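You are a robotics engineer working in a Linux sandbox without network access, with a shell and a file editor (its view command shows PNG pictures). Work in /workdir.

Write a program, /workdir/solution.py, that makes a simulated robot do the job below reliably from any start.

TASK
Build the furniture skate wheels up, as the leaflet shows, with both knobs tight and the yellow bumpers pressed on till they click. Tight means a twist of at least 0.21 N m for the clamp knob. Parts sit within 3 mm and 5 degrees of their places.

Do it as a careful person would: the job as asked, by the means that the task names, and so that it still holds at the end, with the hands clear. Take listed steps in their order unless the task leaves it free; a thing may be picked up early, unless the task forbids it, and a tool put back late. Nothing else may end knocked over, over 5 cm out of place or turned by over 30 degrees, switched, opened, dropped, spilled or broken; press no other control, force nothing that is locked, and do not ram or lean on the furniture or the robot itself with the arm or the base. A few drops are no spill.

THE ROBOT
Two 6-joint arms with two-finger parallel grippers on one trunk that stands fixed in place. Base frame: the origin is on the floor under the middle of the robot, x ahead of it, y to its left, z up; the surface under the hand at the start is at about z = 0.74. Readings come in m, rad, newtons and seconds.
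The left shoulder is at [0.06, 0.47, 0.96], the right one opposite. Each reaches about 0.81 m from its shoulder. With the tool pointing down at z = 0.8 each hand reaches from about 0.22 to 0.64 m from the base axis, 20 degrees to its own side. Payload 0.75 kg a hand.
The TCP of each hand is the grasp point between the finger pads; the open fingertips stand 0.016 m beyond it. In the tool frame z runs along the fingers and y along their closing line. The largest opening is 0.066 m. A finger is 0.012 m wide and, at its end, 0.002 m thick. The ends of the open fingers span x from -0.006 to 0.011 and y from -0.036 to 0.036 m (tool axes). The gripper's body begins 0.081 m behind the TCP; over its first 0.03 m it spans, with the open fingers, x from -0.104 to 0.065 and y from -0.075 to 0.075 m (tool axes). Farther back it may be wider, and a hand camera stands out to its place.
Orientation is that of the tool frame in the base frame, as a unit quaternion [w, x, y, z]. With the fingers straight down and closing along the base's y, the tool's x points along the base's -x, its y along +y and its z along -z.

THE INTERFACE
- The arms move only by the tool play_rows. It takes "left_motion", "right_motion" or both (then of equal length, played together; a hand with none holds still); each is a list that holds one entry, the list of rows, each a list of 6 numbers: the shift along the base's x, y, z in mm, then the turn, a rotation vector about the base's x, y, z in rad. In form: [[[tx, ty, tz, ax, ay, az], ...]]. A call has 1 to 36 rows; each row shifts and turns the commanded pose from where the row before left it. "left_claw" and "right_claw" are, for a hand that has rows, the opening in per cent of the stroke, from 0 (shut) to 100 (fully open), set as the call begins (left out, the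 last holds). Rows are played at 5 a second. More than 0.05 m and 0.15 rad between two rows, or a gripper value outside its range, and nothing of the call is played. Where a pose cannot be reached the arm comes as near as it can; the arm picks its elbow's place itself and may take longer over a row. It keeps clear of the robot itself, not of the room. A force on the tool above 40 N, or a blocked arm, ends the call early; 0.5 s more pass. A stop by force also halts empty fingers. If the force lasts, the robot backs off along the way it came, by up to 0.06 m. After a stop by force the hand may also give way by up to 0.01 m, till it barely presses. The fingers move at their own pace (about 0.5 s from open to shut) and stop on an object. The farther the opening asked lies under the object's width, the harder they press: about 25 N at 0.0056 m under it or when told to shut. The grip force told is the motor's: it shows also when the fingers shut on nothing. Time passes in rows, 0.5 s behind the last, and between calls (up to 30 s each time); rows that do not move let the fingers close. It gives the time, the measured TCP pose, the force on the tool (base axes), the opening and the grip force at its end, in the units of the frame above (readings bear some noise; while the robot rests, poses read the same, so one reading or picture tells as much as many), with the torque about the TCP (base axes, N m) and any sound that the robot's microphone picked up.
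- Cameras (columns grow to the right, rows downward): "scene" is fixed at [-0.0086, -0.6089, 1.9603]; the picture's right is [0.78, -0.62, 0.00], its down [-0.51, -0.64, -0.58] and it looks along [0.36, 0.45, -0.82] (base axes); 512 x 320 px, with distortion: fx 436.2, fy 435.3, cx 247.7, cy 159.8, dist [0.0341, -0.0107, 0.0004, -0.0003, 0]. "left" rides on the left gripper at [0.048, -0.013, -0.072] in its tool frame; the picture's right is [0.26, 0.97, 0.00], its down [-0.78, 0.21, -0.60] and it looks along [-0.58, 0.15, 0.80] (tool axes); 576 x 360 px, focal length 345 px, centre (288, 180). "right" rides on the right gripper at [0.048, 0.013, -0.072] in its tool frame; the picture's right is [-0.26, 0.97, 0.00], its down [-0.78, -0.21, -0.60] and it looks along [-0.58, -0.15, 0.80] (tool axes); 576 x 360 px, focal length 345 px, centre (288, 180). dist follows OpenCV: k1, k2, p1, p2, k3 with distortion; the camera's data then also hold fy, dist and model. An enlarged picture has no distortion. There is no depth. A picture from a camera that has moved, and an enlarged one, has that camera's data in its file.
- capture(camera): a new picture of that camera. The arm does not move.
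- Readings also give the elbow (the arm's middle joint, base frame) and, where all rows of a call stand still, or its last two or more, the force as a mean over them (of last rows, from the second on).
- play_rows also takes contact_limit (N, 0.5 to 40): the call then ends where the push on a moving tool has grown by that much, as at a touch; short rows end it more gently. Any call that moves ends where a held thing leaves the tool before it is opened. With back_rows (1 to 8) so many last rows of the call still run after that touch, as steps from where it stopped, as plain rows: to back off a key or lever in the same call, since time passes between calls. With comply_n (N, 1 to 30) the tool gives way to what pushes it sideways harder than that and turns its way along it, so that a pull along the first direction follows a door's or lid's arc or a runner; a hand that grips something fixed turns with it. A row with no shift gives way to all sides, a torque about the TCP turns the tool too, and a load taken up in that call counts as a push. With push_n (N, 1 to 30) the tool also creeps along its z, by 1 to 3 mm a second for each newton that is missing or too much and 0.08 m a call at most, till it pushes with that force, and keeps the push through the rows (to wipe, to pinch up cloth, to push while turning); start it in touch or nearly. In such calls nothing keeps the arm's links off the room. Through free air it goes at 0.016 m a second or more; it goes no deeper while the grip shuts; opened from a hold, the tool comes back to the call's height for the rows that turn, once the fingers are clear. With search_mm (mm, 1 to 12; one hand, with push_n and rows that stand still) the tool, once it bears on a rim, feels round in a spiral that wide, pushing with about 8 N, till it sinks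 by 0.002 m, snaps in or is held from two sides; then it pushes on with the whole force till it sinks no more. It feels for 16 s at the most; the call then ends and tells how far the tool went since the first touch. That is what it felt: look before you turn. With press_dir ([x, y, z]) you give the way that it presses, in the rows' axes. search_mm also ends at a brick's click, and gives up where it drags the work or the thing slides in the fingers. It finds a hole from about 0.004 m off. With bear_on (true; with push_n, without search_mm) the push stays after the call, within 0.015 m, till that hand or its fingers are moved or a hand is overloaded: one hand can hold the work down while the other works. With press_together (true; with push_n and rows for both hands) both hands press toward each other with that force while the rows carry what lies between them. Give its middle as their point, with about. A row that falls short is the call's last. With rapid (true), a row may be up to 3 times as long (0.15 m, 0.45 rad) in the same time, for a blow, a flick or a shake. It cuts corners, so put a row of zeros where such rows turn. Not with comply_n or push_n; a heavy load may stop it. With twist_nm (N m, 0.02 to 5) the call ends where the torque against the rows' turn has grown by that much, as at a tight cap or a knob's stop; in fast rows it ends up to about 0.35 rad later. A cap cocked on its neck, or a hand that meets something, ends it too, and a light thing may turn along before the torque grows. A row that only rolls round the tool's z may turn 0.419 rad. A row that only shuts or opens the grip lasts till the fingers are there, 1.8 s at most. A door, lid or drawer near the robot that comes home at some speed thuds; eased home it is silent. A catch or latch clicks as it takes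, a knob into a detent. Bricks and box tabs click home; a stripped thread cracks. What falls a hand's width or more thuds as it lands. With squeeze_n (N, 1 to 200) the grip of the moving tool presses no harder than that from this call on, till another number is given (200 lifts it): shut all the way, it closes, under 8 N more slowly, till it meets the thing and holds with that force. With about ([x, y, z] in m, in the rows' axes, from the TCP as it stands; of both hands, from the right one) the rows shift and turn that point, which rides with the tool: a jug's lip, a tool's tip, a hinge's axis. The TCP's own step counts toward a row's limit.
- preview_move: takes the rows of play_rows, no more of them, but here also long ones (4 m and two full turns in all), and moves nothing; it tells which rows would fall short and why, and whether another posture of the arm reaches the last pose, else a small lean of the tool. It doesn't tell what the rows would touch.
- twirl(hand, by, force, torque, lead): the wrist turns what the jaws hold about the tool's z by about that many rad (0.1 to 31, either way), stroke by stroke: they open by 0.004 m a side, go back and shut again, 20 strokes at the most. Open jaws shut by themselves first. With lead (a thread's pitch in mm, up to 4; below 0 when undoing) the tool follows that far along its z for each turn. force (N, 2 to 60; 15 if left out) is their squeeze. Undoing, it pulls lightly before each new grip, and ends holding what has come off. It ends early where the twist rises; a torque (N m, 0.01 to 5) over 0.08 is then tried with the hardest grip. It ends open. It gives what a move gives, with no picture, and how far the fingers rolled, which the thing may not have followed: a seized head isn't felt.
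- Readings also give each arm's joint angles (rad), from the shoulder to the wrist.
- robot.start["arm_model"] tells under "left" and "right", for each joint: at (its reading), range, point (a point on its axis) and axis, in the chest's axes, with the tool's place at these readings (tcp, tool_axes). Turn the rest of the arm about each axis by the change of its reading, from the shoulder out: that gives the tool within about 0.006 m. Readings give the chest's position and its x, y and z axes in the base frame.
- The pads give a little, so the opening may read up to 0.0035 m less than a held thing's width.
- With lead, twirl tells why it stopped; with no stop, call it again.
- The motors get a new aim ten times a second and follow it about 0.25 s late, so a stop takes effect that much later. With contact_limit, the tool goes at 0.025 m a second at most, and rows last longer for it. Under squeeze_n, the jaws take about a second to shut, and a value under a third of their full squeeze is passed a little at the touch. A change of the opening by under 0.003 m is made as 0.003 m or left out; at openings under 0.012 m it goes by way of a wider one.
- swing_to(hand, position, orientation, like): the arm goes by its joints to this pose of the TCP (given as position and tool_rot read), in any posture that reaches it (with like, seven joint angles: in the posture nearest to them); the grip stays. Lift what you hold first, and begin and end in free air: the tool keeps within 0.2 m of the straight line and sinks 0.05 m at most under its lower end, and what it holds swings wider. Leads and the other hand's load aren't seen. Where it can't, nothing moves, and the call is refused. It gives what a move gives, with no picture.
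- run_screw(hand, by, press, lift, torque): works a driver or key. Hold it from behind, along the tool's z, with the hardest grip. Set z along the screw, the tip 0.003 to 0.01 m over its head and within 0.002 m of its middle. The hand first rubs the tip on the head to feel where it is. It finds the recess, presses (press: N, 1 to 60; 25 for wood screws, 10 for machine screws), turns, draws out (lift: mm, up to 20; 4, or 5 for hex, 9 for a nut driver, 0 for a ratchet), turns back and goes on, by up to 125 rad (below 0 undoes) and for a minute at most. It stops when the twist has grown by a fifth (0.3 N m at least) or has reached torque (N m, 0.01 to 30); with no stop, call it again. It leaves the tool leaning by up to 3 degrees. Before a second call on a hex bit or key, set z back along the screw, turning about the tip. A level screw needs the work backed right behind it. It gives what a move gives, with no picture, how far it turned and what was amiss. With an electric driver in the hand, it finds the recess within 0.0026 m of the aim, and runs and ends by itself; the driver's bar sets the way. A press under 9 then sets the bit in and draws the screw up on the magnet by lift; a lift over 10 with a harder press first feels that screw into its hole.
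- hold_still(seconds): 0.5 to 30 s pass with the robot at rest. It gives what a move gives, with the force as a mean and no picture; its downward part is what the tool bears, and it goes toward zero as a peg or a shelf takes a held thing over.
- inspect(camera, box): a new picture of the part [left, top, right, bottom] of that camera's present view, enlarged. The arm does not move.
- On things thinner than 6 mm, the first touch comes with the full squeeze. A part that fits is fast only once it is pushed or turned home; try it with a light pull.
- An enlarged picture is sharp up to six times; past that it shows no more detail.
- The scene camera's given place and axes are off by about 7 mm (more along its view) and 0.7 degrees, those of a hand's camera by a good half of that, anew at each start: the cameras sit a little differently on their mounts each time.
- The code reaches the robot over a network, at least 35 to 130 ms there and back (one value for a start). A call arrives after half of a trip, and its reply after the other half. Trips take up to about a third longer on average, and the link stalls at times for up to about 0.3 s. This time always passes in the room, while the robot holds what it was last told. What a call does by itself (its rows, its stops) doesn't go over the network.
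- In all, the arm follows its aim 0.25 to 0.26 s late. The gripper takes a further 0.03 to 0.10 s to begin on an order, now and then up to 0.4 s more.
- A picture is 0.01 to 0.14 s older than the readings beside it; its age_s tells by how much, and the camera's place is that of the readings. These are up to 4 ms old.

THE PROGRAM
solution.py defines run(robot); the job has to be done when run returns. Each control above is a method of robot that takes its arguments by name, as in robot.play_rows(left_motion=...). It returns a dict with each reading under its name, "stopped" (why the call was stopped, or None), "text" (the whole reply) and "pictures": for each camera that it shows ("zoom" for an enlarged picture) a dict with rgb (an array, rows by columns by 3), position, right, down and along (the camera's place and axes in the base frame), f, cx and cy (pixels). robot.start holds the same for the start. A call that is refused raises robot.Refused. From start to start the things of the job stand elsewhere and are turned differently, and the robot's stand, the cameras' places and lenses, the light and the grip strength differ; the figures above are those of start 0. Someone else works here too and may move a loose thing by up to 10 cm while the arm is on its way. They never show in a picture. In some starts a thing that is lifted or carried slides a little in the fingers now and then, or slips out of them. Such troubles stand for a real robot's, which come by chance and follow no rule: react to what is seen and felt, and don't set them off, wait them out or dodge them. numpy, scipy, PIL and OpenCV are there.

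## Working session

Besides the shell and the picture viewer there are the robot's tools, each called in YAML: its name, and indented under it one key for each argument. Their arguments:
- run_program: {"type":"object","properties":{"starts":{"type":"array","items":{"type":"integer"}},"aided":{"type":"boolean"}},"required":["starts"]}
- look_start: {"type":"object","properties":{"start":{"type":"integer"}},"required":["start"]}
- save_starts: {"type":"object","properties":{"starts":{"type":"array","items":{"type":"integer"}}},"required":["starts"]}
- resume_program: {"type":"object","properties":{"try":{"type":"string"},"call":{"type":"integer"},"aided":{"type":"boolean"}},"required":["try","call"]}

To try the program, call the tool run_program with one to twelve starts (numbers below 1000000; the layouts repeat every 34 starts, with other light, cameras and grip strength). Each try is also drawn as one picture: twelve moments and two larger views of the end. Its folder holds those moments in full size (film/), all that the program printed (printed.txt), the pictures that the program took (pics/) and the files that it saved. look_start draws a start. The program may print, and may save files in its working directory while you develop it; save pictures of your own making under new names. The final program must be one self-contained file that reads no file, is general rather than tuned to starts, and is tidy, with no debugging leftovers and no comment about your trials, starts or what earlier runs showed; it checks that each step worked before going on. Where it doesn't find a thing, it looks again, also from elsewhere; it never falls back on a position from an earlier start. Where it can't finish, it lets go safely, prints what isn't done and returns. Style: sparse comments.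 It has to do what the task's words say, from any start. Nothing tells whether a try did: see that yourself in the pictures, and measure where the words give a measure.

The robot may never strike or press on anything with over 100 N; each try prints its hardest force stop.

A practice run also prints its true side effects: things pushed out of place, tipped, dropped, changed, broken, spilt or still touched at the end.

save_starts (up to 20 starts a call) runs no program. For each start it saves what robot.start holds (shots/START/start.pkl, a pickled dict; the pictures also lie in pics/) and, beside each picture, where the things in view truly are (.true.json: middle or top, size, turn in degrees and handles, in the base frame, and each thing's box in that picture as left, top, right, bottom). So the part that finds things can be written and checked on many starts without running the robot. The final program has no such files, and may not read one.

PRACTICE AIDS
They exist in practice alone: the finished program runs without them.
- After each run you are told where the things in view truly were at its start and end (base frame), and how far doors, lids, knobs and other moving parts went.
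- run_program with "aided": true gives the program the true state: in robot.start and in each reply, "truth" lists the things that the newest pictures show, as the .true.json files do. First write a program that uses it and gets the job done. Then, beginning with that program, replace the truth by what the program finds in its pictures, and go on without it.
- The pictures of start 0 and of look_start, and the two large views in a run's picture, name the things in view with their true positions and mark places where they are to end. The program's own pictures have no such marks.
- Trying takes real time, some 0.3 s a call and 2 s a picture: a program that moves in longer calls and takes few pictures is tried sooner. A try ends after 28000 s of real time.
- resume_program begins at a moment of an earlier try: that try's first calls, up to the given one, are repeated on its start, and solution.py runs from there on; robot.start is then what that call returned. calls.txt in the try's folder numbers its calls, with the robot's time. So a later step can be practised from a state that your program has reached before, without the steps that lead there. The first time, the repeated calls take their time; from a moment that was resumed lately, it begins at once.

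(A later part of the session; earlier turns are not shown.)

```bash
cd /workdir; cat trace.py exp.py cl.py show.py replay.py fake.py sumry.py drops.py; cat simrun.sh; ls runs | tail -30
```

```text
# ---- dev tracing
import pickle, traceback, time as _time
np.set_printoptions(precision=1, suppress=True, linewidth=200)
MAXPICS=260
_S=np.array([1000,1000,1000,1/DEG,1/DEG,1/DEG]); HOOK=[]; _R=[None]
def _f(v): return '['+' '.join('%.1f'%x for x in v)+']'
_out=[]; _print=print; LIVE=[False]
def print(*a,**k):
    if LIVE[0]: _print(*a)
    _out.append(' '.join(map(str,a)))
def note(what,*a):
    try: _note(what,*a)
    except Exception as e: print('note failed',what,repr(e))
    for h in HOOK: h(what,*a)
def _note(what,*a):
    t='%3d %5.1f '%(len(_R[0].log)-1,_R[0].time)
    if what=='look':
        arm,view,fit=a; print(t+'look',arm.side,'share %.2f n %.0f'%(fit.share,fit.count),'x',_f(fit.x*_S),'sd',_f(np.sqrt(np.diag(fit.cov))*_S))
    elif what in('found','refit','held'):
        kind,view,fit=a
        if what!='found' or fit.score>0.45: print(t+'  '+what,kind.name,'sc %.2f n %.0f shown %.2f'%(fit.score,fit.count,fit.shown),'at',_f(fit.T[:3,3]*1000),'yaw %.0f lean %.1f'%(yaw_of(fit.T)/DEG,lean_of(fit.T)/DEG),'x',_f(fit.x*_S))
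    elif what=='studied':
        kind,ss,fit=a; tr=[l[2] for l in _R[0].log if l[0]=='capture'][-1].get('truth',[])
        print(t+'STUDY',kind.name,len(ss),*(['rank %.2f n %.0f'%(fit.rank,fit.count),'at',_f(fit.T[:3,3]*1000),'yaw %.0f lean %.1f'%(yaw_of(fit.T)/DEG,lean_of(fit.T)/DEG),'afloat %.1f'%(kind.afloat(fit.T)*1000)] if fit else []),[(x['centre'],x['tilt']) for x in tr if x['name'].endswith(kind.name) and (x['tilt']>2 or x['centre'][2]>0.8)])
    elif what=='plan':
        kind,seat,(cost,arm,part,goal,first,last)=a
        d=lambda T:'lean %.0f q %s'%(np.arccos(-T[2,2])/DEG,(arm.joints(T)/DEG).round().astype(int))
        print(t+'PLAN',kind.name,_f(seat[:3,3]*1000),arm.side,'cost %.1f'%cost,'from',_f(part.T[:3,3]*1000),'STAGE '+_f(goal[:3,3]*1000) if goal is not seat else '',d(part.T@first),'->',d(goal@last))
    elif len(a)==2 and isinstance(a[0],Arm):
        arm,T=a; rep=[l[2] for l in _R[0].log if 'time' in l[2]][-1]; print(t+'  '+what,'miss',_f(gap(arm.tool(),T)*_S),'F',rep[arm.side+'_force'],'M',rep[arm.side+'_wrist_torque'],'w %.1f'%(arm.width*1000),'tq %.2f'%arm.torque)
    elif what=='step': print(t+'  step',_f(a[0]*1000),'asked %.1f'%(a[1]*1000))
    elif what=='hover': print(t+'  part off',_f(a[0]*_S))
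    else: print(t+'  '+what,*a)
class Recorder:
    def __init__(s,robot): s._r=robot; s.start=robot.start; s.Refused=robot.Refused; s.log=[('start',{},s._strip(robot.start))]; s.time=robot.start.get('time',0); _R[0]=s
    def _strip(s,r): return dict(r,pictures={k:{a:b for a,b in p.items() if a!='rgb'} for k,p in r.get('pictures',{}).items()})
    def __getattr__(s,name):
        def call(**k):
            if sum(l[0]=='capture' for l in s.log)>MAXPICS: raise RuntimeError('dev cap')
            r=getattr(s._r,name)(**k); s.log.append((name,k,s._strip(r))); s.time=r.get('time',s.time)
            odd=[l for l in r['text'].split('\n') if l and not l.startswith(('left_','right_','time','chest','left joints','right joints','taken','stops so far','stopped in')) and 'times; it' not in l]
            if odd or r['stopped']: print('%3d !'%(len(s.log)-1),(r['stopped'] or '')[:70],odd)
            return r
        return call
_run=run
def run(robot):
    rec=Recorder(robot); LIVE[0]=hasattr(type(robot),'replay')
    try: (globals().get('experiment') or _run)(rec)
    except Exception: print(traceback.format_exc())
    finally:
        if not LIVE[0]:
            pickle.dump(rec.log,open('log.pkl','wb')); open('trace.txt','w').write('\n'.join(_out)+'\n')
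            for l in [l for l in _out if l[:1].isalpha()][-6:]: _print(l[-200:])
        _print('calls %d pics %d time %.0f cpu %.0f'%(len(rec.log),sum(l[0]=='capture' for l in rec.log),rec.time,_time.process_time()))

def experiment(robot):
    rng=np.random.default_rng(int(abs(robot.start['left_position'][0])*1e6)); armed=[False]; had=[]
    send,travel,transfer=Arm.send,Arm.travel,Job.transfer
    def my_transfer(s,arm,part,goal,first,last,seat):
        armed[0]=goal is seat and not any(seat is h for h in had); armed[1:]=[seat]
        try: transfer(s,arm,part,goal,first,last,seat)
        finally: armed[0]=False
    def my_travel(s,T,**k):
        if not(armed[0] and s.held): return travel(s,T,**k)
        armed[0]=False; had.append(armed[1])
        def cut(goals,*a,**o):
            del s.send
            n=max(1,int(round(rng.uniform(0.3,0.95)*len(goals))))
            send(s,goals[:n],True); send(s,(goals[n:n+2] or [s.command]),True,**s.claw(s.width+12*MM)); s.rest(0.5); s.grip(0)
            print('%3d DROP'%(len(robot.log)-1),s.held.kind.name,_f(s.tool()[:3,3]*1000))
            raise Setback('dropped')
        s.send=cut; travel(s,T,**k)
    def my_screw(s,knob,seat): knob.tight=True
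    Job.transfer,Arm.travel,Job.screw=my_transfer,my_travel,my_screw
    def fit_all(s,kind,f=Job.fit_all):
        try: f(s,kind)
        except Setback as why: print('GAVE UP',why); s.lost=None
    Job.fit_all=fit_all
    _run(robot)
"""cl.py run a b: calls with duration, rows, options, true-ish pose change"""
import replay,sys,numpy as np
log=replay.load(sys.argv[1]); t=0
for i,(n,k,r) in enumerate(log):
    dt=r.get('time',t)-t; t=r.get('time',t)
    if int(sys.argv[2])<=i<=int(sys.argv[3]):
        h='left' if 'left_motion' in k else 'right'; rows=np.array(k.get(h+'_motion',[[[0]*6]])[0])
        print(i,n[:4],'%.1fs'%dt,len(rows),rows.sum(0).round(2).tolist() if n=='play_rows' else '',{a[-5:]:round(b,2) for a,b in k.items() if isinstance(b,(int,float))},*([np.round(np.array(r[h+'_position'])*1000).astype(int),'F',r[h+'_force'],'M',r[h+'_wrist_torque'],'w',r[h+'_gripper_width'],(r['stopped'] or '')[:50]] if n=='play_rows' else []))
import replay,cv2,sys,numpy as np
log=replay.load(sys.argv[1]); ids=[int(a) for a in sys.argv[2:]]; ims=[]
for i in ids:
    while not log[i][2]['pictures']: i+=1
    im=cv2.imread(list(log[i][2]['pictures'].values())[0]['file']); cv2.putText(im,str(i),(5,20),0,0.7,(0,255,0),2); ims.append(im)
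n=3 if len(ims)>4 else 2
ims+=[ims[0]*0]*(-len(ims)%n)
cv2.imwrite('v/m.png',np.vstack([np.hstack(ims[i:i+n]) for i in range(0,len(ims),n)]))
"""Feeds a run's logged replies back to the program (the run's own copy, or the present one)."""
import pickle,glob,os,sys,cv2,numpy as np,types,io,contextlib
class End(BaseException): pass
def load(run):
    run=glob.glob('/workdir/runs/%s*'%run)[0]
    log=pickle.load(open(run+'/log.pkl','rb')); files={}
    for f in sorted(glob.glob(run+'/pics/*.png')): files.setdefault(os.path.basename(f)[:-4].split('_',1)[1],[]).append(f)
    for n,k,r in log:
        for cam,p in r['pictures'].items(): p['file']=files[cam].pop(0)
    return log
def filled(r): return dict(r,pictures={c:dict(p,rgb=cv2.imread(p['file'])[:,:,::-1].copy()) for c,p in r['pictures'].items()})
class Replay:
    replay=True
    class Refused(Exception): pass
    def __init__(s,log,upto=None): s.log=log; s.i=0; s.upto=upto or len(log); s.start=filled(log[0][2])
    def __getattr__(s,name):
        def call(**k):
            s.i+=1
            if s.i>=min(len(s.log),s.upto+1): raise End
            if s.log[s.i][0]!=name: print('DIVERGED at',s.i,file=sys.stderr); raise End
            return filled(s.log[s.i][2])
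        return call
def play(run,hook=None,upto=None,src=None,quiet=True):
    src=src or glob.glob('/workdir/runs/%s*/solution.py'%run)[0]
    m=types.ModuleType('m'); exec(compile(open(src).read(),src,'exec'),m.__dict__)
    if hook: m.HOOK.append(lambda what,*a:hook(m,len(m._R[0].log)-1,what,*a))
    try:
        with contextlib.redirect_stdout(io.StringIO() if quiet else sys.stdout): m.run(Replay(load(run),upto))
    except End: pass
    return m
"""A kinematic stand-in with a crude renderer-free world: checks planning only."""
from dev import *
def world(s):
    d=pickle.load(open(f'shots/{s}/start.pkl','rb'))
    class R: start=d
    job=Job(R)
    for a in job.arms: a.base=inv(deck_pose(s)); a.mount=inv(a.read)@View(d['pictures'][a.side]).T
    for n,c,yaw,tilt in truth_parts(s):
        k=[k for k in KINDS if k.name==n][0]; R_=rot(2,(yaw+90)*DEG)
        if tilt>60: R_=rot(1,-np.pi/2) if k is BUMPERS else rot(0,np.pi/2*-np.sign(c[1]))
        elif tilt>6:
            j=0 if abs(abs(c[0])-.153)<abs(abs(c[1])-.439) else 1
            R_=exp(np.cross(UP,np.eye(3)[j]*np.sign(c[j]))*tilt*DEG)@R_
        T=pose(c,R_)@pose(-UP*CENTRE[n]*MM); job.parts.append(Part(k,k.resting(R_,apply(T,k.middle))[0]))
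    return job
if __name__=='__main__':
    import sys,time
    for s in map(int,sys.argv[1:]):
        job=world(s); out=[]; t=time.time()
        for kind in KINDS:
            for seat in sorted(kind.seats,key=lambda T:(-T[1,3],-T[0,3])):
                o=kind.name[0] if kind is not KNOBS else 'K'
                for _ in range(3):
                    try: arm,part,goal,first,last=job.plan(kind,seat)
                    except Setback as e: o+='XXX'; break
                    except ValueError: o+='none'; break
                    sg=lambda T:np.arccos(-T[2,2])/DEG*np.sign(T[2,0])
                    o+='%s%s%.0f/%.0f'%('' if arm.sign*seat[1,3]>0 else '!','' if goal is seat else '*',sg(part.T@first),sg(goal@last)); part.T=goal
                    part.moves+=1
                    if goal is seat: part.seat=seat; job.bench=job.bench+[x.moved(goal) for x in kind.solids]; break
                    o+='>'
                if kind is KNOBS: o+='s%d'%max(10*len(job.sweep(a,part,seat))-10 for a in job.arms)
                out.append(o)
        print(s,' '.join(out),'%.0fs'%(time.time()-t))
"""sumry.py 016 : one line per transfer"""
import sys,glob,re
for f in sorted(glob.glob('runs/%s*/trace.txt'%sys.argv[1])):
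    print('==',f.split('/')[1]); o=''
    for l in open(f):
        w=l.split()
        if not w: continue
        if 'PLAN' in l:
            m=re.findall(r'lean (\d+)',l); at=re.search(r'\[(.*?)\]',l).group(1).split()
            o+='\n'+('%s %s%s%s %s %s/%s%s'%(w[0],w[3][:2],'+-'[at[0][0]=='-'],'+-'[at[1][0]=='-'],'L' if ' left ' in l else 'R',m[0],m[1],' STAGE' if 'STAGE' in l else ''))
        elif 'part off' in l: o+=' H'
        elif ' held ' in l and ' sc ' in l: o+=' '+w[w.index('sc')+1][1:]
        elif ' sweep ' in l: o+=' sweep%s/%.0f'%(w[4],float(w[5]))
        elif ' stroke ' in l: o+='s'
        elif ' twist ' in l: o=re.sub(r' t-?\d\.\d\d$','',o)+' t'+w[-1]
        elif ' press ' in l: o=re.sub(r' p\d+$','',o)+' p'+w[3]+('!' if 'snap' in l else '')
        elif ' refit clamp' in l: o+=' z%.0f'%float(re.search(r'at \[(.*?)\]',l).group(1).split()[2])
        elif w[1:2]==['!'] and 'snap' not in l and 'torque grew' not in l: o+=' {%s %s}'%(w[0],re.sub(r'stopped in row|\(.*? hand\):|, approached as far as the arm can',' ',l[len(w[0])+3:])[:60].strip())
        elif l[0].isalpha() or l[0]=='<': o+=' <'+l.strip()[-45:]+'>'
    lines=o.split('\n'); brief=len(sys.argv)<3
    ok=lambda l:not re.search(r'[<{]|STAGE',l) and l.count('H')==1 and not l.split()[1].startswith('cl') and (not l.split()[1].startswith('bu') or '!' in l)
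    print('\n'.join(re.sub(r's{3,}',lambda m:'s%d'%len(m.group()),l)[:330] for l in lines if l and not(brief and len(l.split())>1 and ok(l))))
import sys,glob,re
for f in sorted(glob.glob('runs/%s*/trace.txt'%sys.argv[1])):
    print('==',f.split('/')[1]); o=''
    for l in open(f):
        w=l.split()
        if not w: continue
        if ' DROP ' in l: o+='\n%s D %s'%(w[0],w[2][:2])
        elif ' STUDY ' in l:
            m=re.search(r'(\d) rank (\S+) n \d+ at \[(.*?)\].*lean (\S+) afloat (\S+)',l)
            o+=' S(%s %s [%s] L%.0f a%.0f)'%(m[1],m[2],' '.join('%.0f'%float(x) for x in m[3].split()),float(m[4]),float(m[5])) if m else ' S-'
        elif 'STAGE' in l: o+=' stage'
        elif (l[0].isalpha()) and 'dropped' not in l: o+=' <'+l.strip().split(': ')[-1][:24]+'>'
    print('\n'.join(re.sub(r'( <[^>]*>)(\1)+',r'\1*',x)[:260] for x in o.split('\n') if x))
# simrun.sh "1" "4 slip:castor" ...
for a in "$@"; do echo "$a"; done | OMP_NUM_THREADS=1 OPENBLAS_NUM_THREADS=1 xargs -P2 -I{} sh -c 'python3 sim.py {} > v/sim$(echo {} | cut -d" " -f1).txt 2>&1'
for a in "$@"; do grep -E '^[a-zA-Z*]' v/sim${a%% *}.txt | uniq -c | tail -12 | cut -c1-110; done
012_start1
012_start13
012_start19
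012_start9
013_start1
013_start3
013_start4
013_start5
014_start1
014_start5
014_start9
015_start5
016_start0
016_start11
016_start13
016_start3
016_start4
016_start9
017_start13
017_start15
017_start21
017_start23
017_start29
017_start3
018_start1
018_start14
018_start2
018_start27
018_start7
018_start8
```

```bash
cd /workdir; cat src/c_vision.py; cat sim.py
```

```text
# ---------------------------------------------------------------- pictures

class View:
    """A picture, its camera's pose, and the solids known to stand in the way."""

    def __init__(self, shot, T=None, cast=(0, 0)):
        self.rgb = shot["rgb"].astype(np.float32)
        self.f, self.centre = shot["f"], np.array([shot["cx"], shot["cy"]]) - 0.5
        self.size = np.array(self.rgb.shape[1::-1])
        self.T = pose(shot["position"], np.c_[shot["right"], shot["down"], shot["along"]]) if T is None else T
        self.screens, self.pivot, self.cov = [], self.T[:3, 3], np.zeros((6, 6))
        r, g, b = np.log(cv2.GaussianBlur(self.rgb, (0, 0), 0.8) + 6).transpose(2, 0, 1)
        self.tints = np.dstack([r - g, b - g])
        r, b = r - cast[0], b - cast[1]
        green = cv2.GaussianBlur(g - (r + b) / 2, (0, 0), 1.5)
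        yellow = ramp(g - b - 0.8 * (r - g), 0.45, 0.75) * ramp(r - g, -0.1, 0.05)
        red = ramp(r - g, 0.55, 0.85)
        blue = ramp(b - r, 0.25, 0.6)
        wood = ramp(r - b, 0.25, 0.6) * (1 - red) * (1 - yellow)
        plain = (1 - red) * (1 - yellow) * (1 - blue)
        dim = plain * (1 - wood) * ramp(g, 4.9, 4.5)
        self.maps = {"yellow": yellow, "red": red, "blue": blue, "wood": wood, "mat": dim,
                     "black": dim * ramp(green, 0.045, 0.005), "dark": plain * ramp(g, 4.7, 3.6),
                     "steel": plain * ramp(r - b, 0.7, 0.2), "shade": -2.5 * g}

    def project(self, P):
        C = apply(inv(self.T), P)
        return self.centre + self.f * C[..., :2] / np.maximum(C[..., 2:], 1e-3)

    def holds(self, uv, rim=0):
        return ((uv >= rim) & (uv <= self.size - 1 - rim)).all(-1)

    def rays(self, uv):
        uv = np.asarray(uv, float)
        return np.concatenate([(uv - self.centre) / self.f, np.ones_like(uv[..., :1])], -1) @ self.T[:3, :3].T

    def on_level(self, uv, z):
        d = self.rays(uv)
        return self.T[:3, 3] + d * (z - self.T[2, 3]) / np.minimum(d[..., 2:], -1e-3)

    def hidden(self, P, bodies):
        out = np.zeros(len(P), bool)
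        for solids, T in bodies:
            eye, Q = apply(inv(T), self.T[:3, 3]), apply(inv(T), P)
            to = np.array([s.middle for s in solids]) - eye
            near = (to ** 2).sum(1) - (unit(Q - eye) @ to.T) ** 2 < np.array([s.radius for s in solids]) ** 2
            for k in np.flatnonzero(near.any(0)):
                out[near[:, k]] |= solids[k].blocks(eye, Q[near[:, k]])
        return out

    def covered(self, bodies):
        """The pixels that some bodies take up."""
        mask = np.zeros(self.size[::-1], np.uint8)
        for solids, T in bodies:
            for solid in solids:
                P = apply(T, solid.corners)
                if (apply(inv(self.T), P)[:, 2] > 0).any():
                    cv2.fillConvexPoly(mask, cv2.convexHull(self.project(P).astype(np.int32)), 1)
        return cv2.dilate(mask, np.ones((7, 7), np.uint8)) > 0

    def doubt_at(self, p):
        L = lever(p - self.pivot)
        return L @ self.cov @ L.T

    def outline(self, solids, T):
        """The visible contour samples of a body: points, picture normals, weights, materials."""
        eye, parts = apply(inv(T), self.T[:3, 3]), []
        for s in solids:
            if s.traced:
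                front = s.normals @ eye + s.levels > 0
                rim = front[:, 0] != front[:, 1]
                use = rim | (front[:, 0] & s.sharp & s.creases)
                parts.append((s.points[use], s.along[use], s.outward[use], np.where(rim[use], s.stuff, "")))
        Q, along, outward, stuff = (np.concatenate(x) for x in zip(*parts))
        P = apply(T, Q)
        uv = self.project(P)
        tangent = self.project(apply(T, Q + along * 0.1)) - uv
        length = np.linalg.norm(tangent, axis=1) + 1e-9
        normal = tangent[:, ::-1] * (1, -1) / length[:, None]
        lifted = apply(T, Q + outward * 0.15 * MM)
        normal *= np.where(((self.project(lifted) - uv) * normal).sum(1) < 0, -1, 1)[:, None]
        keep = self.holds(uv, 3) & (apply(inv(self.T), P)[:, 2] > 0.01)
        clear = lifted + unit(self.T[:3, 3] - P) * MM
        keep[keep] = ~self.hidden(clear[keep], [(solids, T)] + self.screens)
        return Q[keep], normal[keep], np.minimum(length[keep] * 10 / 4, 1), stuff[keep]

    def across(self, image, uv, normal, steps):
        side = normal[:, ::-1] * (1, -1)
        at = (uv[:, None] + steps[:, None] * normal[:, None]).astype(np.float32)
        return sum(cv2.remap(image, at + (k * side[:, None]).astype(np.float32), None, cv2.INTER_LINEAR,
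                             borderMode=cv2.BORDER_REPLICATE) for k in (-1, 0, 1)) / 3

    def edges(self, uv, normal, stuff, reach):
        """How far out along its normal each sample's edge lies, and how clear that edge is."""
        pad = 6
        steps = np.arange(-2 * reach - pad, 2 * reach + pad + 1) / 2
        colour = self.across(self.rgb, uv, normal, steps)
        slope = ndimage.gaussian_filter1d(colour, 1.6, axis=1, order=1)
        change = np.linalg.norm(slope, axis=2)
        tint = slope / (ndimage.gaussian_filter1d(colour, 1.6, axis=1) + 20)
        shade = tint.mean(2, keepdims=True)
        score = np.minimum(np.sqrt(shade[..., 0] ** 2 + 6 * ((tint - shade) ** 2).sum(2)) * 16, 1)
        for name in self.maps.keys() & set(stuff):
            use = stuff == name
            inside = self.across(self.maps[name], uv[use], normal[use], steps)
            glossy = 0.6 * score[use] if name == "black" else 0
            score[use] = np.maximum(-ndimage.gaussian_filter1d(inside, 2.6, axis=1, order=1) * 8, glossy)
        score = np.clip(score, 0, 1)[:, pad:-pad]
        best = (score * np.exp(-0.5 * (steps[pad:-pad] / reach) ** 2)).argmax(1)
        row = np.arange(len(uv))[:, None]
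        near = best[:, None] + pad + np.arange(-3, 4)
        top = near[row[:, 0], change[row, near].argmax(1)]
        a, b, c = change[row, top[:, None] + (-1, 0, 1)].T
        offset = steps[top] + 0.25 * np.clip((a - c) / np.minimum(a - 2 * b + c, -1e-6), -1, 1)
        return offset, ramp(score[row[:, 0], best], 0.08, 0.4)


class Fit:
    """A body's pose, drawn from a guess onto its contours in one or more views.

    cov is the guess's covariance: shift and turn about centre, in the views' axes."""

    def __init__(self, views, solids, guess, cov, centre=None, reaches=(14, 9, 5, 3, 2), start=np.zeros(6)):
        centre = guess[:3, 3] if centre is None else centre
        prior, x = inv(cov), start
        self.cov, self.share, self.count = cov, 0.0, 0.0
        for reach in reaches:
            T, found = twist(x, centre) @ guess, []
            for view in views:
                Q, normal, weight, stuff = view.outline(solids, T)
                if len(Q):
                    uv = view.project(apply(T, Q))
                    offset, clear = view.edges(uv, normal, stuff, reach)
                    found.append((view, Q, normal, weight, clear, (uv * normal).sum(1) + offset))
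            if not found:
                break
            scale = max(0.7, reach / 3)
            for _ in range(4):
                T, H, g, good = twist(x, centre) @ guess, prior.copy(), -prior @ x, 0.0
                for view, Q, normal, weight, clear, seen in found:
                    P = apply(T, Q)
                    miss = seen - (view.project(P) * normal).sum(1)
                    C = apply(inv(view.T), P)
                    push = np.c_[normal, -(normal * C[:, :2]).sum(1) / C[:, 2]] * view.f / C[:, 2:]
                    push = push @ view.T[:3, :3].T
                    J = np.c_[push, np.cross(P - centre - x[:3], push)]
                    w = weight * clear / (1 + (miss / (2 * scale)) ** 2) ** 2 / (2 * scale) ** 2
                    H += (J.T * w) @ J
                    g += (J.T * w) @ miss
                    good += (weight * clear)[abs(miss) < 1.3].sum()
                x = x + np.linalg.solve(H, g)
            self.cov, self.count = np.linalg.inv(H), good
            self.share = good / sum(f[3].sum() for f in found)
        self.x, self.T = x, twist(x, centre) @ guess
"""Crude stand-in for smoke tests: kinematic arms, ray-cast convex solids, rule-based contact."""
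import sys,types,pickle,cv2,numpy as np,io,contextlib,time
import dev, fake
from sol import *
COL=dict(wood=(170,125,75),mat=(52,60,50),red=(170,40,35),blue=(35,70,140),yellow=(215,165,25),black=(22,21,22),dark=(25,25,25),steel=(150,150,150),shade=(70,70,70))
def cyl(at,r,z0,z1,stuff): return Solid(lathe([(r,z0),(r,z1)],at,16),stuff)
LOOKS={CASTORS:[(CASTOR[0],'red'),(Solid(box((-30,30),(-29,29),(0,2.1)),''),'steel')]+[(s,'dark') for s in CASTOR[2:6]]+[(s,'steel') for s in CASTOR[6:8]],
 BARS:[(BAR[0],'blue'),(BAR[1],'dark')],
 KNOBS:[(cyl((0,0),13.3,12.5,26,''),'black'),(KNOB[1],'yellow')]+[(cyl((10.8*np.cos(a),10.8*np.sin(a)),5,12.5,26,''),'black') for a in np.arange(6)*np.pi/3],
 BUMPERS:[(BUMPER[0],'yellow'),(cyl((0,0),4.5,-0.1,1,''),'dark')]}
FIXED=[(s,s.stuff) for s in BENCH]+[(Solid(box((-400,300),(-900,900),(-60,-35.1)),'',1.0),(120,125,115))]
class Sim:
    replay=True
    class Refused(Exception): pass
    def __init__(s,n,events=()):
        s.rng=np.random.default_rng(n); job=fake.world(n); s.parts=job.parts; s.events=list(events); s.time=0; s.calls=0
        d=pickle.load(open(f'shots/{n%34}/start.pkl','rb')); s.D=inv(dev.deck_pose(n))
        s.arms={a.side:types.SimpleNamespace(chain=a.chain,mount=a.mount,cmd=a.command,q=a.q.copy(),w=0.066,held=None,zero=s.rng.normal(size=6)*(0.004,.01,.01,.02,.02,.02),tq=0,squeeze=25) for a in job.arms}
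        for p in s.parts: p.depth=None; p.home=False
        s.start=dict(d,**s.reading()); s.start['pictures']={h:s.picture(h) for h in HANDS}
    def true(s,a): return s.D@a.chain.tool(a.q+a.zero)
    def reading(s,stopped=None,**k):
        r=dict(stopped=stopped,text='',time=s.time,pictures={},**k)
        for h,a in s.arms.items():
            T=a.chain.tool(a.q); x,y,z,w=Rotation.from_matrix(T[:3,:3]).as_quat()
            r.update({h+'_position':T[:3,3].round(4).tolist(),h+'_tool_rot':np.round([w,x,y,z],3).tolist(),h+'_gripper_width':a.w,h+'_force':[0,0,0],h+'_wrist_torque':(-T[:3,2]*a.tq).round(2).tolist()})
        return r
    def picture(s,h):
        a=s.arms[h]; C=s.true(a)@a.mount; W,H,f=576,360,345.
        im=np.zeros((H,W,3),np.float32)+60; Z=np.full((H,W),np.inf)
        bodies=[(FIXED,np.eye(4)),([(x,'dark') for x in fingers(a.w)],s.true(a))]+[(LOOKS[p.kind],p.T) for p in s.parts]
        for sol,T in bodies:
            M=inv(C)@T; Mi=inv(M)
            for x,c in sol:
                P=apply(M,x.corners)
                if (P[:,2]<0).all(): continue
                uv=P[:,:2]/np.maximum(P[:,2:],1e-3)*f+(287.5,179.5); lo=np.clip(uv.min(0),0,(W,H)).astype(int); hi=np.clip(uv.max(0)+2,0,(W,H)).astype(int)
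                if (P[:,2]<0).any(): lo,hi=(0,0),(W,H)
                if hi[0]<=lo[0] or hi[1]<=lo[1]: continue
                v,u=np.mgrid[lo[1]:hi[1],lo[0]:hi[0]]; d=(np.dstack([(u-287.5)/f,(v-179.5)/f,u*0+1])@Mi[:3,:3].T).astype(np.float32)
                pl=x.planes.astype(np.float32); rate=d@pl[:,:3].T; t=-(pl[:,:3]@Mi[:3,3].astype(np.float32)+pl[:,3])/np.where(rate==0,1e-9,rate)
                e=np.where(rate<0,t,-np.inf); k=e.argmax(2); e=e.max(2); z=Z[lo[1]:hi[1],lo[0]:hi[0]]
                hit=(e>0)&(e<np.where(rate>0,t,np.inf).min(2))&(e<z); z[hit]=e[hit]
                n=pl[k[hit],:3]@T[:3,:3].T
                im[lo[1]:hi[1],lo[0]:hi[0]][hit]=np.array(COL.get(c,c))*(0.7+0.3*n@unit(np.array([.3,.2,1])))[:,None]
        im=np.clip(cv2.GaussianBlur(im,(0,0),0.7)+s.rng.normal(size=im.shape),0,255).astype(np.uint8); s.last=im
        R=a.chain.tool(a.q)@a.mount
        return dict(rgb=im,position=R[:3,3],right=R[:3,0],down=R[:3,1],along=R[:3,2],f=f,cx=288.,cy=180.)
    def capture(s,camera): s.calls+=1; return dict(stopped=None,text='',pictures={camera:s.picture(camera)})
    def hold_still(s,seconds): s.time+=seconds; return s.reading()
    def seat(s,p):
        for T in p.kind.seats:
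            m=p.kind.miss(p.T,T)
            if norm(m[:2])<12*MM and -m[2]<0.05 and lean_of(p.T)<0.3: return T,norm(m[:2])<2*MM
        return None,False
    def floor(s,p):
        T,good=s.seat(p)
        if T is None: return p.T[2,3]+(ground(apply(p.T,p.kind.skin))-apply(p.T,p.kind.skin)[:,2]).max()
        if p.depth is not None: return T[2,3]+p.depth
        if not good and p.T[2,3]>T[2,3]+p.kind.guide-1.5*MM: return T[2,3]+p.kind.guide
        return T[2,3]+p.kind.rest
    def drop(s,a):
        p,a.held=a.held,None; T,good=s.seat(p)
        if T is not None and p.T[2,3]<T[2,3]+p.kind.guide-MM: p.T=raised(p.kind.like(T,p.T),s.floor(p)-T[2,3]); return
        R=min([np.eye(3)]+p.kind.falls,key=lambda R:abs(R[2,2]-p.T[2,2])); turn=Rotation.align_vectors([UP],[p.T[:3,:3]@R[2]])[0].as_matrix()
        p.T=p.kind.resting(turn@p.T[:3,:3],p.middle+(T is not None)*np.array([0.0,-0.05*np.sign(p.middle[1]),0]))[0]
    def play_rows(s,**k):
        s.calls+=1; h='left' if 'left_motion' in k else 'right'; a=s.arms[h]; rows=np.array(k[h+'_motion'][0]); heard={}; stopped=None
        assert 1<=len(rows)<=36 and norm(rows[:,:3]).max()<=50 and norm(rows[:,3:]).max()<=0.15
        assert not set(k)-{h+'_motion',h+'_claw','squeeze_n','twist_nm','contact_limit','push_n','press_dir'},k
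        if k.get('push_n',0)>15:
            for p in s.parts:
                if p.kind is BUMPERS and not p.home and norm((p.T[:3,3]-s.true(a)[:3,3])[:2])<0.03: p.home=True; p.depth=0; heard=dict(heard='snap')
        if h+'_claw' in k:
            w=k[h+'_claw']*0.00066; T=s.true(a)
            if a.held and w>a.w: s.drop(a); a.tq=0
            if not a.held:
                a.w=w
                for p in s.parts:
                    g=inv(p.T)@T; c=apply(g,PAD); body=p.kind.solids[0]
                    if (body.planes[:,:3]@c+body.planes[:,3]).max()<3*MM and w<p.kind.span(g):
                        a.w=float(p.kind.span(g))-0.001; a.held=p; p.T=p.T@pose(R=rot(2,p.kind.askew(g))); p.grip=inv(T)@p.T; p.lifted=0
                        if p.depth is None: p.grip[1,3]-=apply(p.grip@g,PAD)[1]*(p.kind is not BARS)
        for row in rows:
            a.cmd=nudged(a.cmd,row*(MM,MM,MM,1,1,1)); want=a.chain.joints(raised(a.cmd,-0.005)); want=a.q+wrap(want-a.q)
            before=a.q; a.q=np.clip(a.q,want-PLAY*1.1,want+PLAY*1.1); s.time+=0.2
            if a.held:
                p=a.held; old=p.T; p.T=s.true(a)@p.grip; T,good=s.seat(p); under=s.floor(p)-p.T[2,3]
                if p.kind is KNOBS and T is not None and (p.depth is not None or p.T[2,3]-T[2,3]<8*MM):
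                    p.depth=(7*MM if p.depth is None else p.depth)+wrap(yaw_of(p.T)-yaw_of(old))/2/np.pi*1.25*MM; a.tq=max(0,-p.depth/MM*2.2); p.home=a.tq>0.21 or p.home
                    if a.tq>k.get('twist_nm',9): stopped='twist'; break
                if p.kind is BUMPERS and under>0.02 and old[2,3]<0.004 and old[2,3]>-0.002 and abs(old[1,3])<0.15 and not p.home: p.home=True; p.depth=0; heard=dict(heard='snap')
                if p.kind is BUMPERS and under>0.003: a.q=before; p.T=old
                elif under>0: a.q=a.chain.joints(inv(s.D)@raised(s.true(a),under))-a.zero; p.T=s.true(a)@p.grip
                if p.T[2,3]>0.05 and s.events and s.events[0]==('slip',p.kind.name): s.events.pop(0); s.drop(a); a.w=0; stopped='it left the tool'; print('** slip'); break
                if p.T[2,3]>0.05 and s.events and s.events[0]==('slide',p.kind.name): s.events.pop(0); p.grip=about(rot(1,0.2),PAD)@pose(UP*0.002)@p.grip; print('** slide')
            elif a.w<0.004:
                tip=apply(s.true(a),(0.003,0,0.016))
                for p in s.parts:
                    if p.kind is BUMPERS and norm((tip-p.T[:3,3])[:2])<0.015 and tip[2]<0.023:
                        if tip[2]<0.003 and not p.home: p.home=True; p.T[2,3]=0; heard=dict(heard='snap')
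                        a.q=a.chain.joints(inv(s.D)@raised(s.true(a),0.023-tip[2]))-a.zero
            elif s.events and s.events[0][0]=='move':
                tip=s.true(a)[:3,3]
                for p in s.parts:
                    if p.kind.name==s.events[0][1] and norm(p.middle-tip)<0.11 and abs(p.middle[1])>0.2 and s.time>45:
                        for _ in range(99):
                            at=p.middle+np.r_[s.rng.uniform(-.07,.07,2),0]
                            if all(norm((q.middle-at)[:2])>0.08 for q in s.parts if q is not p) and abs(at[1])>0.21: break
                        p.T=p.kind.resting(rot(2,1.)@p.T[:3,:3],at)[0]; s.events.pop(0); print('** moved',p.kind.name,at); break
        if a.held and a.held.kind is CASTORS and abs(a.held.T[2,0])<0.5 and a.held.T[2,3]>0.012: a.held.T=hanging(a.held.T); a.held.grip=inv(s.true(a))@a.held.T
        if stopped: a.cmd=a.chain.tool(a.q)
        s.time+=0.6
        return s.reading(stopped,**heard)
if __name__=='__main__':
    n=int(sys.argv[1]); sim=Sim(n,[tuple(e.replace('_',' ').split(':')) for e in sys.argv[2:]])
    m=types.ModuleType('m'); exec(compile(open('solution.py').read(),'solution.py','exec'),m.__dict__)
    try: m.run(sim)
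    finally: cv2.imwrite('v/sim.png',sim.last[:,:,::-1])
    print('RESULT',n,''.join('+' if any(p.sits(T) for T in p.kind.seats) and (p.home or p.kind in(CASTORS,BARS)) else p.kind.name[0] for p in sim.parts),'calls',sim.calls)
```

```bash
cd /workdir; grep -n '!' runs/018_start14/trace.txt | cut -c1-170 | head -30; sed -n '/^5[89][0-9] /p;/^60[0-9] /p' runs/018_start14/trace.txt | cut -c1-200 | head -50; python3 cl.py 018_start14 592 612
```

```text
227:249 ! stopped in row 1 (right hand): the force on the tool passed its limit  []
292:333 !  ['heard: thud']
388:454 !  ['heard: snap']
429:500 !  ['heard: snap']
441:516 !  ['heard: thud']
479:554 ! stopped in row 6 (right hand): the force on the tool passed its limit  []
483:565 !  ['heard: snap']
492:577 ! stopped in row 1 (right hand): the force on the tool passed its limit  []
512:599 ! stopped in row 2 (right hand): the force on the tool passed its limit  []
519:608 ! stopped in row 1 (right hand): the force on the tool passed its limit  []
536:627 ! stopped in row 1 (right hand): the force on the tool passed its limit  []
552:643 ! stopped in row 5 (right hand): the force on the tool passed its limit  []
556:653 !  ['heard: snap']
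582 DROP bumper [-86.0 -142.3 54.0]
586 951.1 look right share 0.77 n 575 x [2.9 2.3 2.2 -0.6 0.6 0.1] sd [0.4 0.3 0.4 0.1 0.1 0.0]
586 951.1   found clamp knob sc 0.56 n 32 shown 1.00 at [-45.9 52.0 17.4] yaw 155 lean 92.8 x [-0.1 4.9 0.3 -0.1 -0.8 -4.8]
586 951.1   found clamp knob sc 0.57 n 25 shown 1.00 at [-37.2 -91.0 14.1] yaw -1 lean 4.5 x [-2.4 0.3 9.0 2.0 -4.1 -1.1]
586 951.1   found bumper sc 1.00 n 37 shown 1.00 at [-179.9 -220.7 -35.1] yaw 4 lean 0.1 x [0.1 0.4 -0.1 -0.0 0.1 4.3]
588 953.6 look right share 0.95 n 168 x [0.2 -2.0 2.2 0.5 0.3 -0.1] sd [0.7 0.7 0.8 0.3 0.3 0.1]
590 955.5 look right share 0.84 n 206 x [-1.4 -2.1 2.2 0.5 0.0 0.0] sd [0.7 0.7 0.9 0.3 0.3 0.1]
592 957.5 look right share 0.87 n 204 x [-0.0 -1.6 1.0 0.6 0.1 -0.1] sd [0.6 0.7 0.9 0.3 0.3 0.1]
592 957.5 STUDY bumper 3 rank 0.99 n 139 at [-179.6 -221.7 -35.7] yaw 71 lean 1.4 afloat -1.1 []
592 957.5   face 0.9848306198324028 1.0051086
592 957.5   face 0.9885090822032969 1.008444
592 957.5   face 0.9841127157946106 0.997543
592 957.5 PLAN bumper [-87.0 -137.0 0.0] right cost 0.5 from [-179.6 -221.7 -35.7]  lean 14 q [ 37  34 104  17  47  61] -> lean 15 q [ 38  43  79  17  53 106]
594 966.2 look right share 0.94 n 86 x [-1.8 -0.6 1.1 0.2 -0.2 0.2] sd [0.5 0.7 1.0 0.4 0.4 0.2]
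594 966.2   refit bumper sc 1.00 n 66 shown 1.00 at [-179.2 -222.2 -36.8] yaw 73 lean 1.2 x [0.5 -0.5 -1.2 0.1 0.2 1.6]
594 966.2   found clamp knob sc 0.83 n 35 shown 0.45 at [-92.3 -203.6 -4.3] yaw -111 lean 91.7 x [2.2 5.2 -0.0 -0.3 0.1 28.5]
594 966.2   face 0.9790659555807352 1.0012707
599 ! stopped in row 2 (right hand): the force on the tool passed its limit  []
600 973.7 PLAN bumper [-87.0 -137.0 0.0] right cost 0.5 from [-179.2 -222.2 -36.8]  lean 19 q [36 39 97 16 57 46] -> lean 20 q [36 45 75 23 59 87]
602 976.3 look right share 0.98 n 49 x [-0.6 -0.0 -0.1 -0.0 0.1 0.0] sd [0.6 1.4 1.3 0.5 0.5 0.2]
602 976.3   refit bumper sc 1.00 n 65 shown 1.00 at [-179.8 -222.4 -36.1] yaw 73 lean 0.5 x [-0.6 -0.4 0.7 0.9 0.3 0.5]
602 976.3   face 0.9899068534366757 0.99873096
607 981.8   eased miss [-0.3 0.5 -2.5 -0.1 0.4 0.8] F [-5.5, -8.7, 32.8] M [-0.73, 0.72, 0.11] w 54.5 tq -0.04
608 ! stopped in row 1 (right hand): the force on the tool passed its limit  []
608 982.7   width 0.0492
592 capt 0.0s 1  {}
593 play 8.7s 29 [-2.42, 4.94, -55.92, 0.94, 0.44, -3.28] {'_claw': 80.3} [ 354 -195  809] F [1.8, 0.9, 4.7] M [-0.14, 0.27, 0.07] w 0.053 
594 capt 0.0s 1  {}
595 play 1.8s 4 [8.02, 3.06, -47.07, 0.0, 0.01, 0.0] {} [ 358 -194  759] F [-6.1, -5.3, 3.8] M [-0.15, 0.21, 0.09] w 0.053 
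596 play 1.0s 2 [-0.71, -0.82, -6.0, -0.0, 0.0, 0.0] {} [ 358 -194  758] F [-12.2, -10.3, 15.8] M [0.48, -0.52, -0.1] w 0.0517 
597 play 1.0s 2 [-1.33, -1.21, -5.26, -0.0, 0.01, 0.0] {} [ 359 -194  758] F [-12.9, -11.4, 23.4] M [0.63, -0.66, -0.04] w 0.0513 
598 play 0.9s 2 [-1.65, -1.3, -5.19, -0.0, 0.01, 0.0] {} [ 359 -194  758] F [-17.1, -14.7, 30.9] M [0.7, -0.79, 0.02] w 0.0509 
599 play 1.2s 2 [-1.97, -1.3, -4.92, -0.01, 0.01, 0.0] {} [ 359 -195  758] F [-2.6, -1.9, 3.1] M [0.32, -0.32, -0.1] w 0.0522 stopped in row 2 (right hand): the force on the to
600 hold 1.6s 1  {'conds': 1.0}
601 play 2.6s 8 [2.29, -1.99, 43.26, -0.0, 0.1, 0.25] {'_claw': 80.3} [ 363 -194  806] F [1.1, 1.1, 4.3] M [-0.21, 0.18, 0.1] w 0.053 
602 capt 0.0s 1  {}
603 play 1.6s 4 [-6.66, -0.23, -48.62, 0.01, -0.01, 0.01] {} [ 358 -196  758] F [2.0, 1.1, 3.6] M [-0.16, 0.21, 0.13] w 0.053 
604 play 1.0s 2 [0.15, 0.75, -6.0, 0.0, -0.0, 0.0] {} [ 358 -196  754] F [-4.0, -4.8, 11.6] M [0.01, 0.15, 0.11] w 0.0526 
605 play 1.0s 2 [0.44, 0.89, -2.96, 0.0, -0.0, 0.0] {} [ 358 -196  754] F [-3.0, -4.8, 20.0] M [-0.48, 0.44, 0.2] w 0.0526 
606 play 1.0s 2 [0.27, 0.9, -2.76, 0.0, -0.0, 0.0] {} [ 358 -196  754] F [-8.5, -10.9, 27.1] M [-0.57, 0.43, 0.25] w 0.0526 
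607 play 0.9s 2 [0.27, 0.9, -2.76, 0.0, -0.0, 0.0] {} [ 359 -195  754] F [-5.5, -8.7, 32.8] M [-0.73, 0.72, 0.11] w 0.0545 
608 play 0.9s 1 [0.0, 0.0, 0.0, 0.0, 0.0, 0.0] {'eze_n': 200, '_claw': 0.0} [ 360 -193  754] F [-1.7, -0.5, 6.2] M [-0.13, 0.15, 0.04] w 0.0492 stopped in row 1 (right hand): the force on the to
609 play 0.8s 1 [0.0, 0.0, 0.0, 0.0, 0.0, 0.0] {'eze_n': 200, '_claw': 80.3} [ 360 -194  754] F [9.0, 6.3, 1.6] M [-0.2, 0.36, 0.08] w 0.0528 
610 play 1.6s 5 [10.99, 0.85, 67.07, 0.0, -0.03, -0.02] {} [ 366 -196  811] F [0.4, 0.9, -7.7] M [0.15, -0.24, -0.08] w 0.053 
611 hold 1.5s 1  {'conds': 1.0}
612 play 7.2s 32 [-18.88, 9.88, 150.59, -0.56, -1.21, 3.64] {'_claw': 100.0} [ 354 -184  968] F [6.6, 8.1, -0.6] M [-0.24, 0.09, -0.11] w 0.0659 
```

```bash
cd /workdir; grep -h ' mount ' runs/01[5-8]*/trace.txt | awk '{printf "%s %.2f; ", $4,$5}'; echo; sed -n '218,232p;470,494p;520,560p' runs/018_start14/trace.txt | cut -c1-190
```

```text
left 0.68; right 0.74; left 0.84; right 0.91; left 0.88; right 0.36; right 0.62; left 0.82; right 0.97; left 0.92; right 0.93; left 0.82; right 0.93; left 0.88; right 0.36; right 0.62; left 0.86; right 0.85; left 0.84; right 0.97; left 0.82; right 0.98; left 0.90; right 0.90; left 0.82; right 0.97; left 0.95; right 0.97; left 0.86; right 0.68; left 0.95; right 0.64; left 0.72; right 0.85; left 0.76; right 0.73; left 0.98; right 0.97; 
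236 383.7   step [0.9 -0.2 -0.5] asked 0.7
237 384.7   step [0.6 0.2 0.6] asked -2.6
240 387.7 look left share 0.82 n 269 x [-0.3 -0.5 -0.2 0.2 -0.3 -0.0] sd [0.2 0.1 0.1 0.1 0.1 0.1]
240 387.7   refit keeper bar sc 0.98 n 139 shown 0.94 at [-0.5 84.6 2.2] yaw -180 lean 0.8 x [0.1 -0.1 -0.2 -0.0 0.5 0.2]
240 387.7 PLAN keeper bar [0.0 -85.0 3.0] right cost 1.1 from [44.5 -270.8 -21.3]  lean 30 q [14 53 69 35 56 87] -> lean 30 q [  49   55   59  -31   48 -110]
243 394.3 look right share 1.00 n 7 x [-0.1 -0.0 -0.1 0.0 0.0 -0.0] sd [1.1 1.5 1.3 0.5 0.5 0.5]
243 394.3   refit keeper bar sc 1.00 n 142 shown 0.82 at [44.4 -270.9 -21.3] yaw 91 lean 0.2 x [-0.1 -0.1 0.1 0.1 -0.1 -0.2]
243 394.3   found clamp knob sc 0.86 n 36 shown 0.37 at [98.1 -316.8 -3.8] yaw -168 lean 93.1 x [4.8 1.3 0.0 0.2 -1.1 11.6]
248 400.0   eased miss [-2.0 0.9 -3.7 -1.1 -0.1 0.3] F [-16.4, -9.7, 23.4] M [-0.07, 0.88, 0.49] w 51.9 tq 0.24
249 ! stopped in row 1 (right hand): the force on the tool passed its limit  []
249 400.8   width 0.0467
keeper bar: the fingers did not close on it
255 414.3 look right share 0.92 n 359 x [0.9 -0.5 0.1 0.1 0.1 0.1] sd [0.6 0.6 0.2 0.1 0.1 0.0]
255 414.3   found keeper bar sc 1.00 n 82 shown 1.00 at [43.8 -270.8 -21.2] yaw 91 lean 0.1 x [-0.2 0.6 -0.0 -0.1 0.0 1.1]
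257 416.0 look right share 0.86 n 117 x [0.5 -0.1 -0.6 -0.0 0.0 0.0] sd [0.6 1.0 0.4 0.3 0.3 0.1]
545 893.3   part off [-1.8 0.9 -1.2 0.8 -0.4 0.0]
546 894.5   step [-0.1 0.7 -17.7] asked 18.7
547 895.5   step [0.1 0.7 -13.6] asked 14.7
548 896.5   step [0.4 0.6 -8.9] asked 10.7
549 897.5   step [0.9 -0.2 -5.2] asked 6.7
550 898.5   step [0.6 -0.1 -1.3] asked 2.7
551 899.5   step [0.1 -0.6 0.2] asked -2.6
552 901.3   press 12 
553 903.1   press 18 
554 ! stopped in row 6 (right hand): the force on the tool passed its limit  []
558 909.5 look right share 0.69 n 311 x [0.9 -0.1 0.7 0.1 0.3 -0.3] sd [0.2 0.2 0.2 0.2 0.1 0.1]
558 909.5   refit bumper sc 1.00 n 65 shown 1.00 at [87.1 -137.1 1.3] yaw -48 lean 0.3 x [-1.7 -1.4 -0.7 -0.3 -0.6 -1.6]
560 911.1 look right share 0.62 n 347 x [0.2 0.7 -0.6 0.3 -0.2 -0.0] sd [0.2 0.2 0.2 0.2 0.1 0.1]
565 !  ['heard: snap']
565 917.4   eased miss [-2.4 0.1 -7.8 -0.6 0.3 -0.1] F [-14.9, -10.4, 18.9] M [0.01, -0.05, -0.04] w 0.0 tq -0.03
569 922.0 look right share 0.68 n 335 x [0.2 0.9 -0.4 -0.1 0.0 -0.2] sd [0.3 0.4 0.3 0.2 0.1 0.1]
569 922.0   refit bumper sc 1.00 n 54 shown 1.00 at [87.3 -137.3 0.9] yaw -49 lean 0.5 x [0.2 -0.2 -0.4 0.1 -0.2 -0.7]
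569 922.0 PLAN bumper [-87.0 -137.0 0.0] right cost 0.5 from [-179.1 -217.9 -35.1]  lean 20 q [36 39 96 18 58 45] -> lean 20 q [36 46 74 22 59 88]
571 926.7 look right share 0.97 n 59 x [-0.5 -0.0 -0.1 -0.0 0.1 0.1] sd [0.7 1.4 1.3 0.5 0.5 0.1]
571 926.7   refit bumper sc 1.00 n 56 shown 1.00 at [-178.9 -218.2 -35.6] yaw -4 lean 0.4 x [0.1 -0.3 -0.5 0.1 -0.1 -1.0]
571 926.7   face 0.9953218493592649 1.0033975
576 932.6   eased miss [0.4 1.3 -2.6 0.1 -0.0 0.3] F [-3.7, -8.2, 32.6] M [-1.08, 0.66, 0.2] w 53.8 tq -0.01
577 ! stopped in row 1 (right hand): the force on the tool passed its limit  []
577 933.4   width 0.0365
582 DROP bumper [-86.0 -142.3 54.0]
608 982.7   width 0.0492
bumper: the fingers did not close on it
613 993.8 look right share 0.87 n 249 x [0.4 0.2 2.1 -0.2 0.1 0.1] sd [1.0 0.7 1.0 0.2 0.3 0.1]
613 993.8   found bumper sc 1.00 n 32 shown 1.00 at [-181.5 -226.4 -35.3] yaw -2 lean 0.1 x [-0.1 0.2 -0.3 -0.0 -0.1 -1.6]
615 995.6 look right share 0.95 n 154 x [0.5 -1.6 1.6 0.5 0.2 -0.1] sd [0.7 0.7 0.8 0.4 0.4 0.1]
617 997.8 look right share 0.89 n 217 x [-0.5 -1.1 0.9 0.5 -0.0 -0.1] sd [0.6 0.8 0.8 0.3 0.3 0.1]
619 999.8 look right share 0.99 n 94 x [-0.3 -0.1 0.2 0.1 -0.0 -0.0] sd [0.7 1.0 1.2 0.4 0.4 0.1]
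619 999.8 STUDY bumper 3 rank 0.98 n 137 at [-181.2 -226.3 -36.3] yaw 0 lean 0.7 afloat -1.5 []
619 999.8   face 0.9835303521017109 1.002364
619 999.8   face 0.9864082404838033 1.001227
619 999.8   face 0.983071901958003 0.99750626
619 999.8 PLAN bumper [-87.0 -137.0 0.0] right cost 0.5 from [-181.2 -226.3 -36.3]  lean 19 q [36 39 98 16 57 43] -> lean 20 q [36 46 75 22 59 87]
621 1007.4 look right share 0.98 n 48 x [-0.4 -0.0 -0.1 0.0 0.1 -0.0] sd [0.7 1.4 1.3 0.5 0.5 0.2]
621 1007.4   refit bumper sc 1.00 n 65 shown 1.00 at [-181.1 -227.0 -36.2] yaw 2 lean 0.4 x [0.1 -0.8 0.1 0.6 0.1 2.3]
621 1007.4   face 0.9886782065874721 0.99733686
626 1013.2   eased miss [-0.7 -0.6 -2.5 -0.1 -0.4 0.2] F [-10.5, -7.8, 24.2] M [-0.64, 0.21, 0.07] w 53.8 tq -0.04
627 ! stopped in row 1 (right hand): the force on the tool passed its limit  []
627 1014.1   width 0.0344
630 1018.3 look right share 0.67 n 229 x [0.1 -0.1 0.4 0.4 -0.2 -0.6] sd [0.2 0.2 0.2 0.2 0.1 0.1]
630 1018.3   held bumper sc 0.98 n 58 shown 0.94 at [-87.6 -137.2 39.0] yaw -43 lean 1.3 x [-2.1 -2.3 -8.3 -0.3 0.3 0.4]
633 1021.7 look right share 0.70 n 208 x [0.8 0.3 0.9 0.1 0.0 0.2] sd [0.2 0.2 0.2 0.2 0.1 0.1]
633 1021.7   held bumper sc 1.00 n 59 shown 0.94 at [-88.6 -137.0 23.1] yaw -43 lean 0.6 x [-0.0 -0.0 -0.2 0.1 0.3 0.4]
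633 1021.7   part off [1.6 -0.0 1.4 -0.5 -0.2 -0.0]
634 1022.9   step [-0.2 -0.4 -16.3] asked 16.1
635 1023.9   step [-0.1 0.0 -13.0] asked 12.1
636 1024.9   step [-0.1 0.1 -9.1] asked 8.1
637 1025.9   step [0.0 0.0 -4.4] asked 4.1
638 1026.9   step [0.2 0.3 -0.9] asked 0.1
639 1027.9   step [0.4 0.8 2.7] asked -2.6
640 1029.7   press 12 
641 1031.5   press 18 
642 1033.3   press 24 
643 ! stopped in row 5 (right hand): the force on the tool passed its limit  []
647 1039.5 look right share 0.66 n 292 x [0.6 0.5 0.9 -0.0 -0.1 -0.1] sd [0.2 0.3 0.2 0.2 0.1 0.1]
647 1039.5   refit bumper sc 0.92 n 59 shown 1.00 at [-86.9 -137.0 -0.3] yaw -43 lean 0.1 x [0.0 -0.8 -0.3 -0.1 0.1 0.9]
649 1042.6 look right share 0.96 n 179 x [1.0 0.2 0.2 0.5 0.1 -0.1] sd [0.2 0.3 0.5 0.3 0.2 0.2]
653 !  ['heard: snap']
654 1048.9   eased miss [-0.3 -0.7 -5.2 -0.8 -0.1 0.0] F [-14.5, -13.5, 29.3] M [-0.29, 0.56, 0.01] w 0.0 tq -0.04
658 1053.9 look right share 0.99 n 300 x [0.8 0.4 1.0 0.2 -0.0 0.0] sd [0.3 0.5 0.6 0.2 0.2 0.1]
658 1053.9   refit bumper sc 0.92 n 48 shown 1.00 at [-86.9 -137.1 -0.9] yaw -44 lean 0.4 x [0.1 0.0 -0.6 -0.2 0.1 -0.7]
The skate is built.
```

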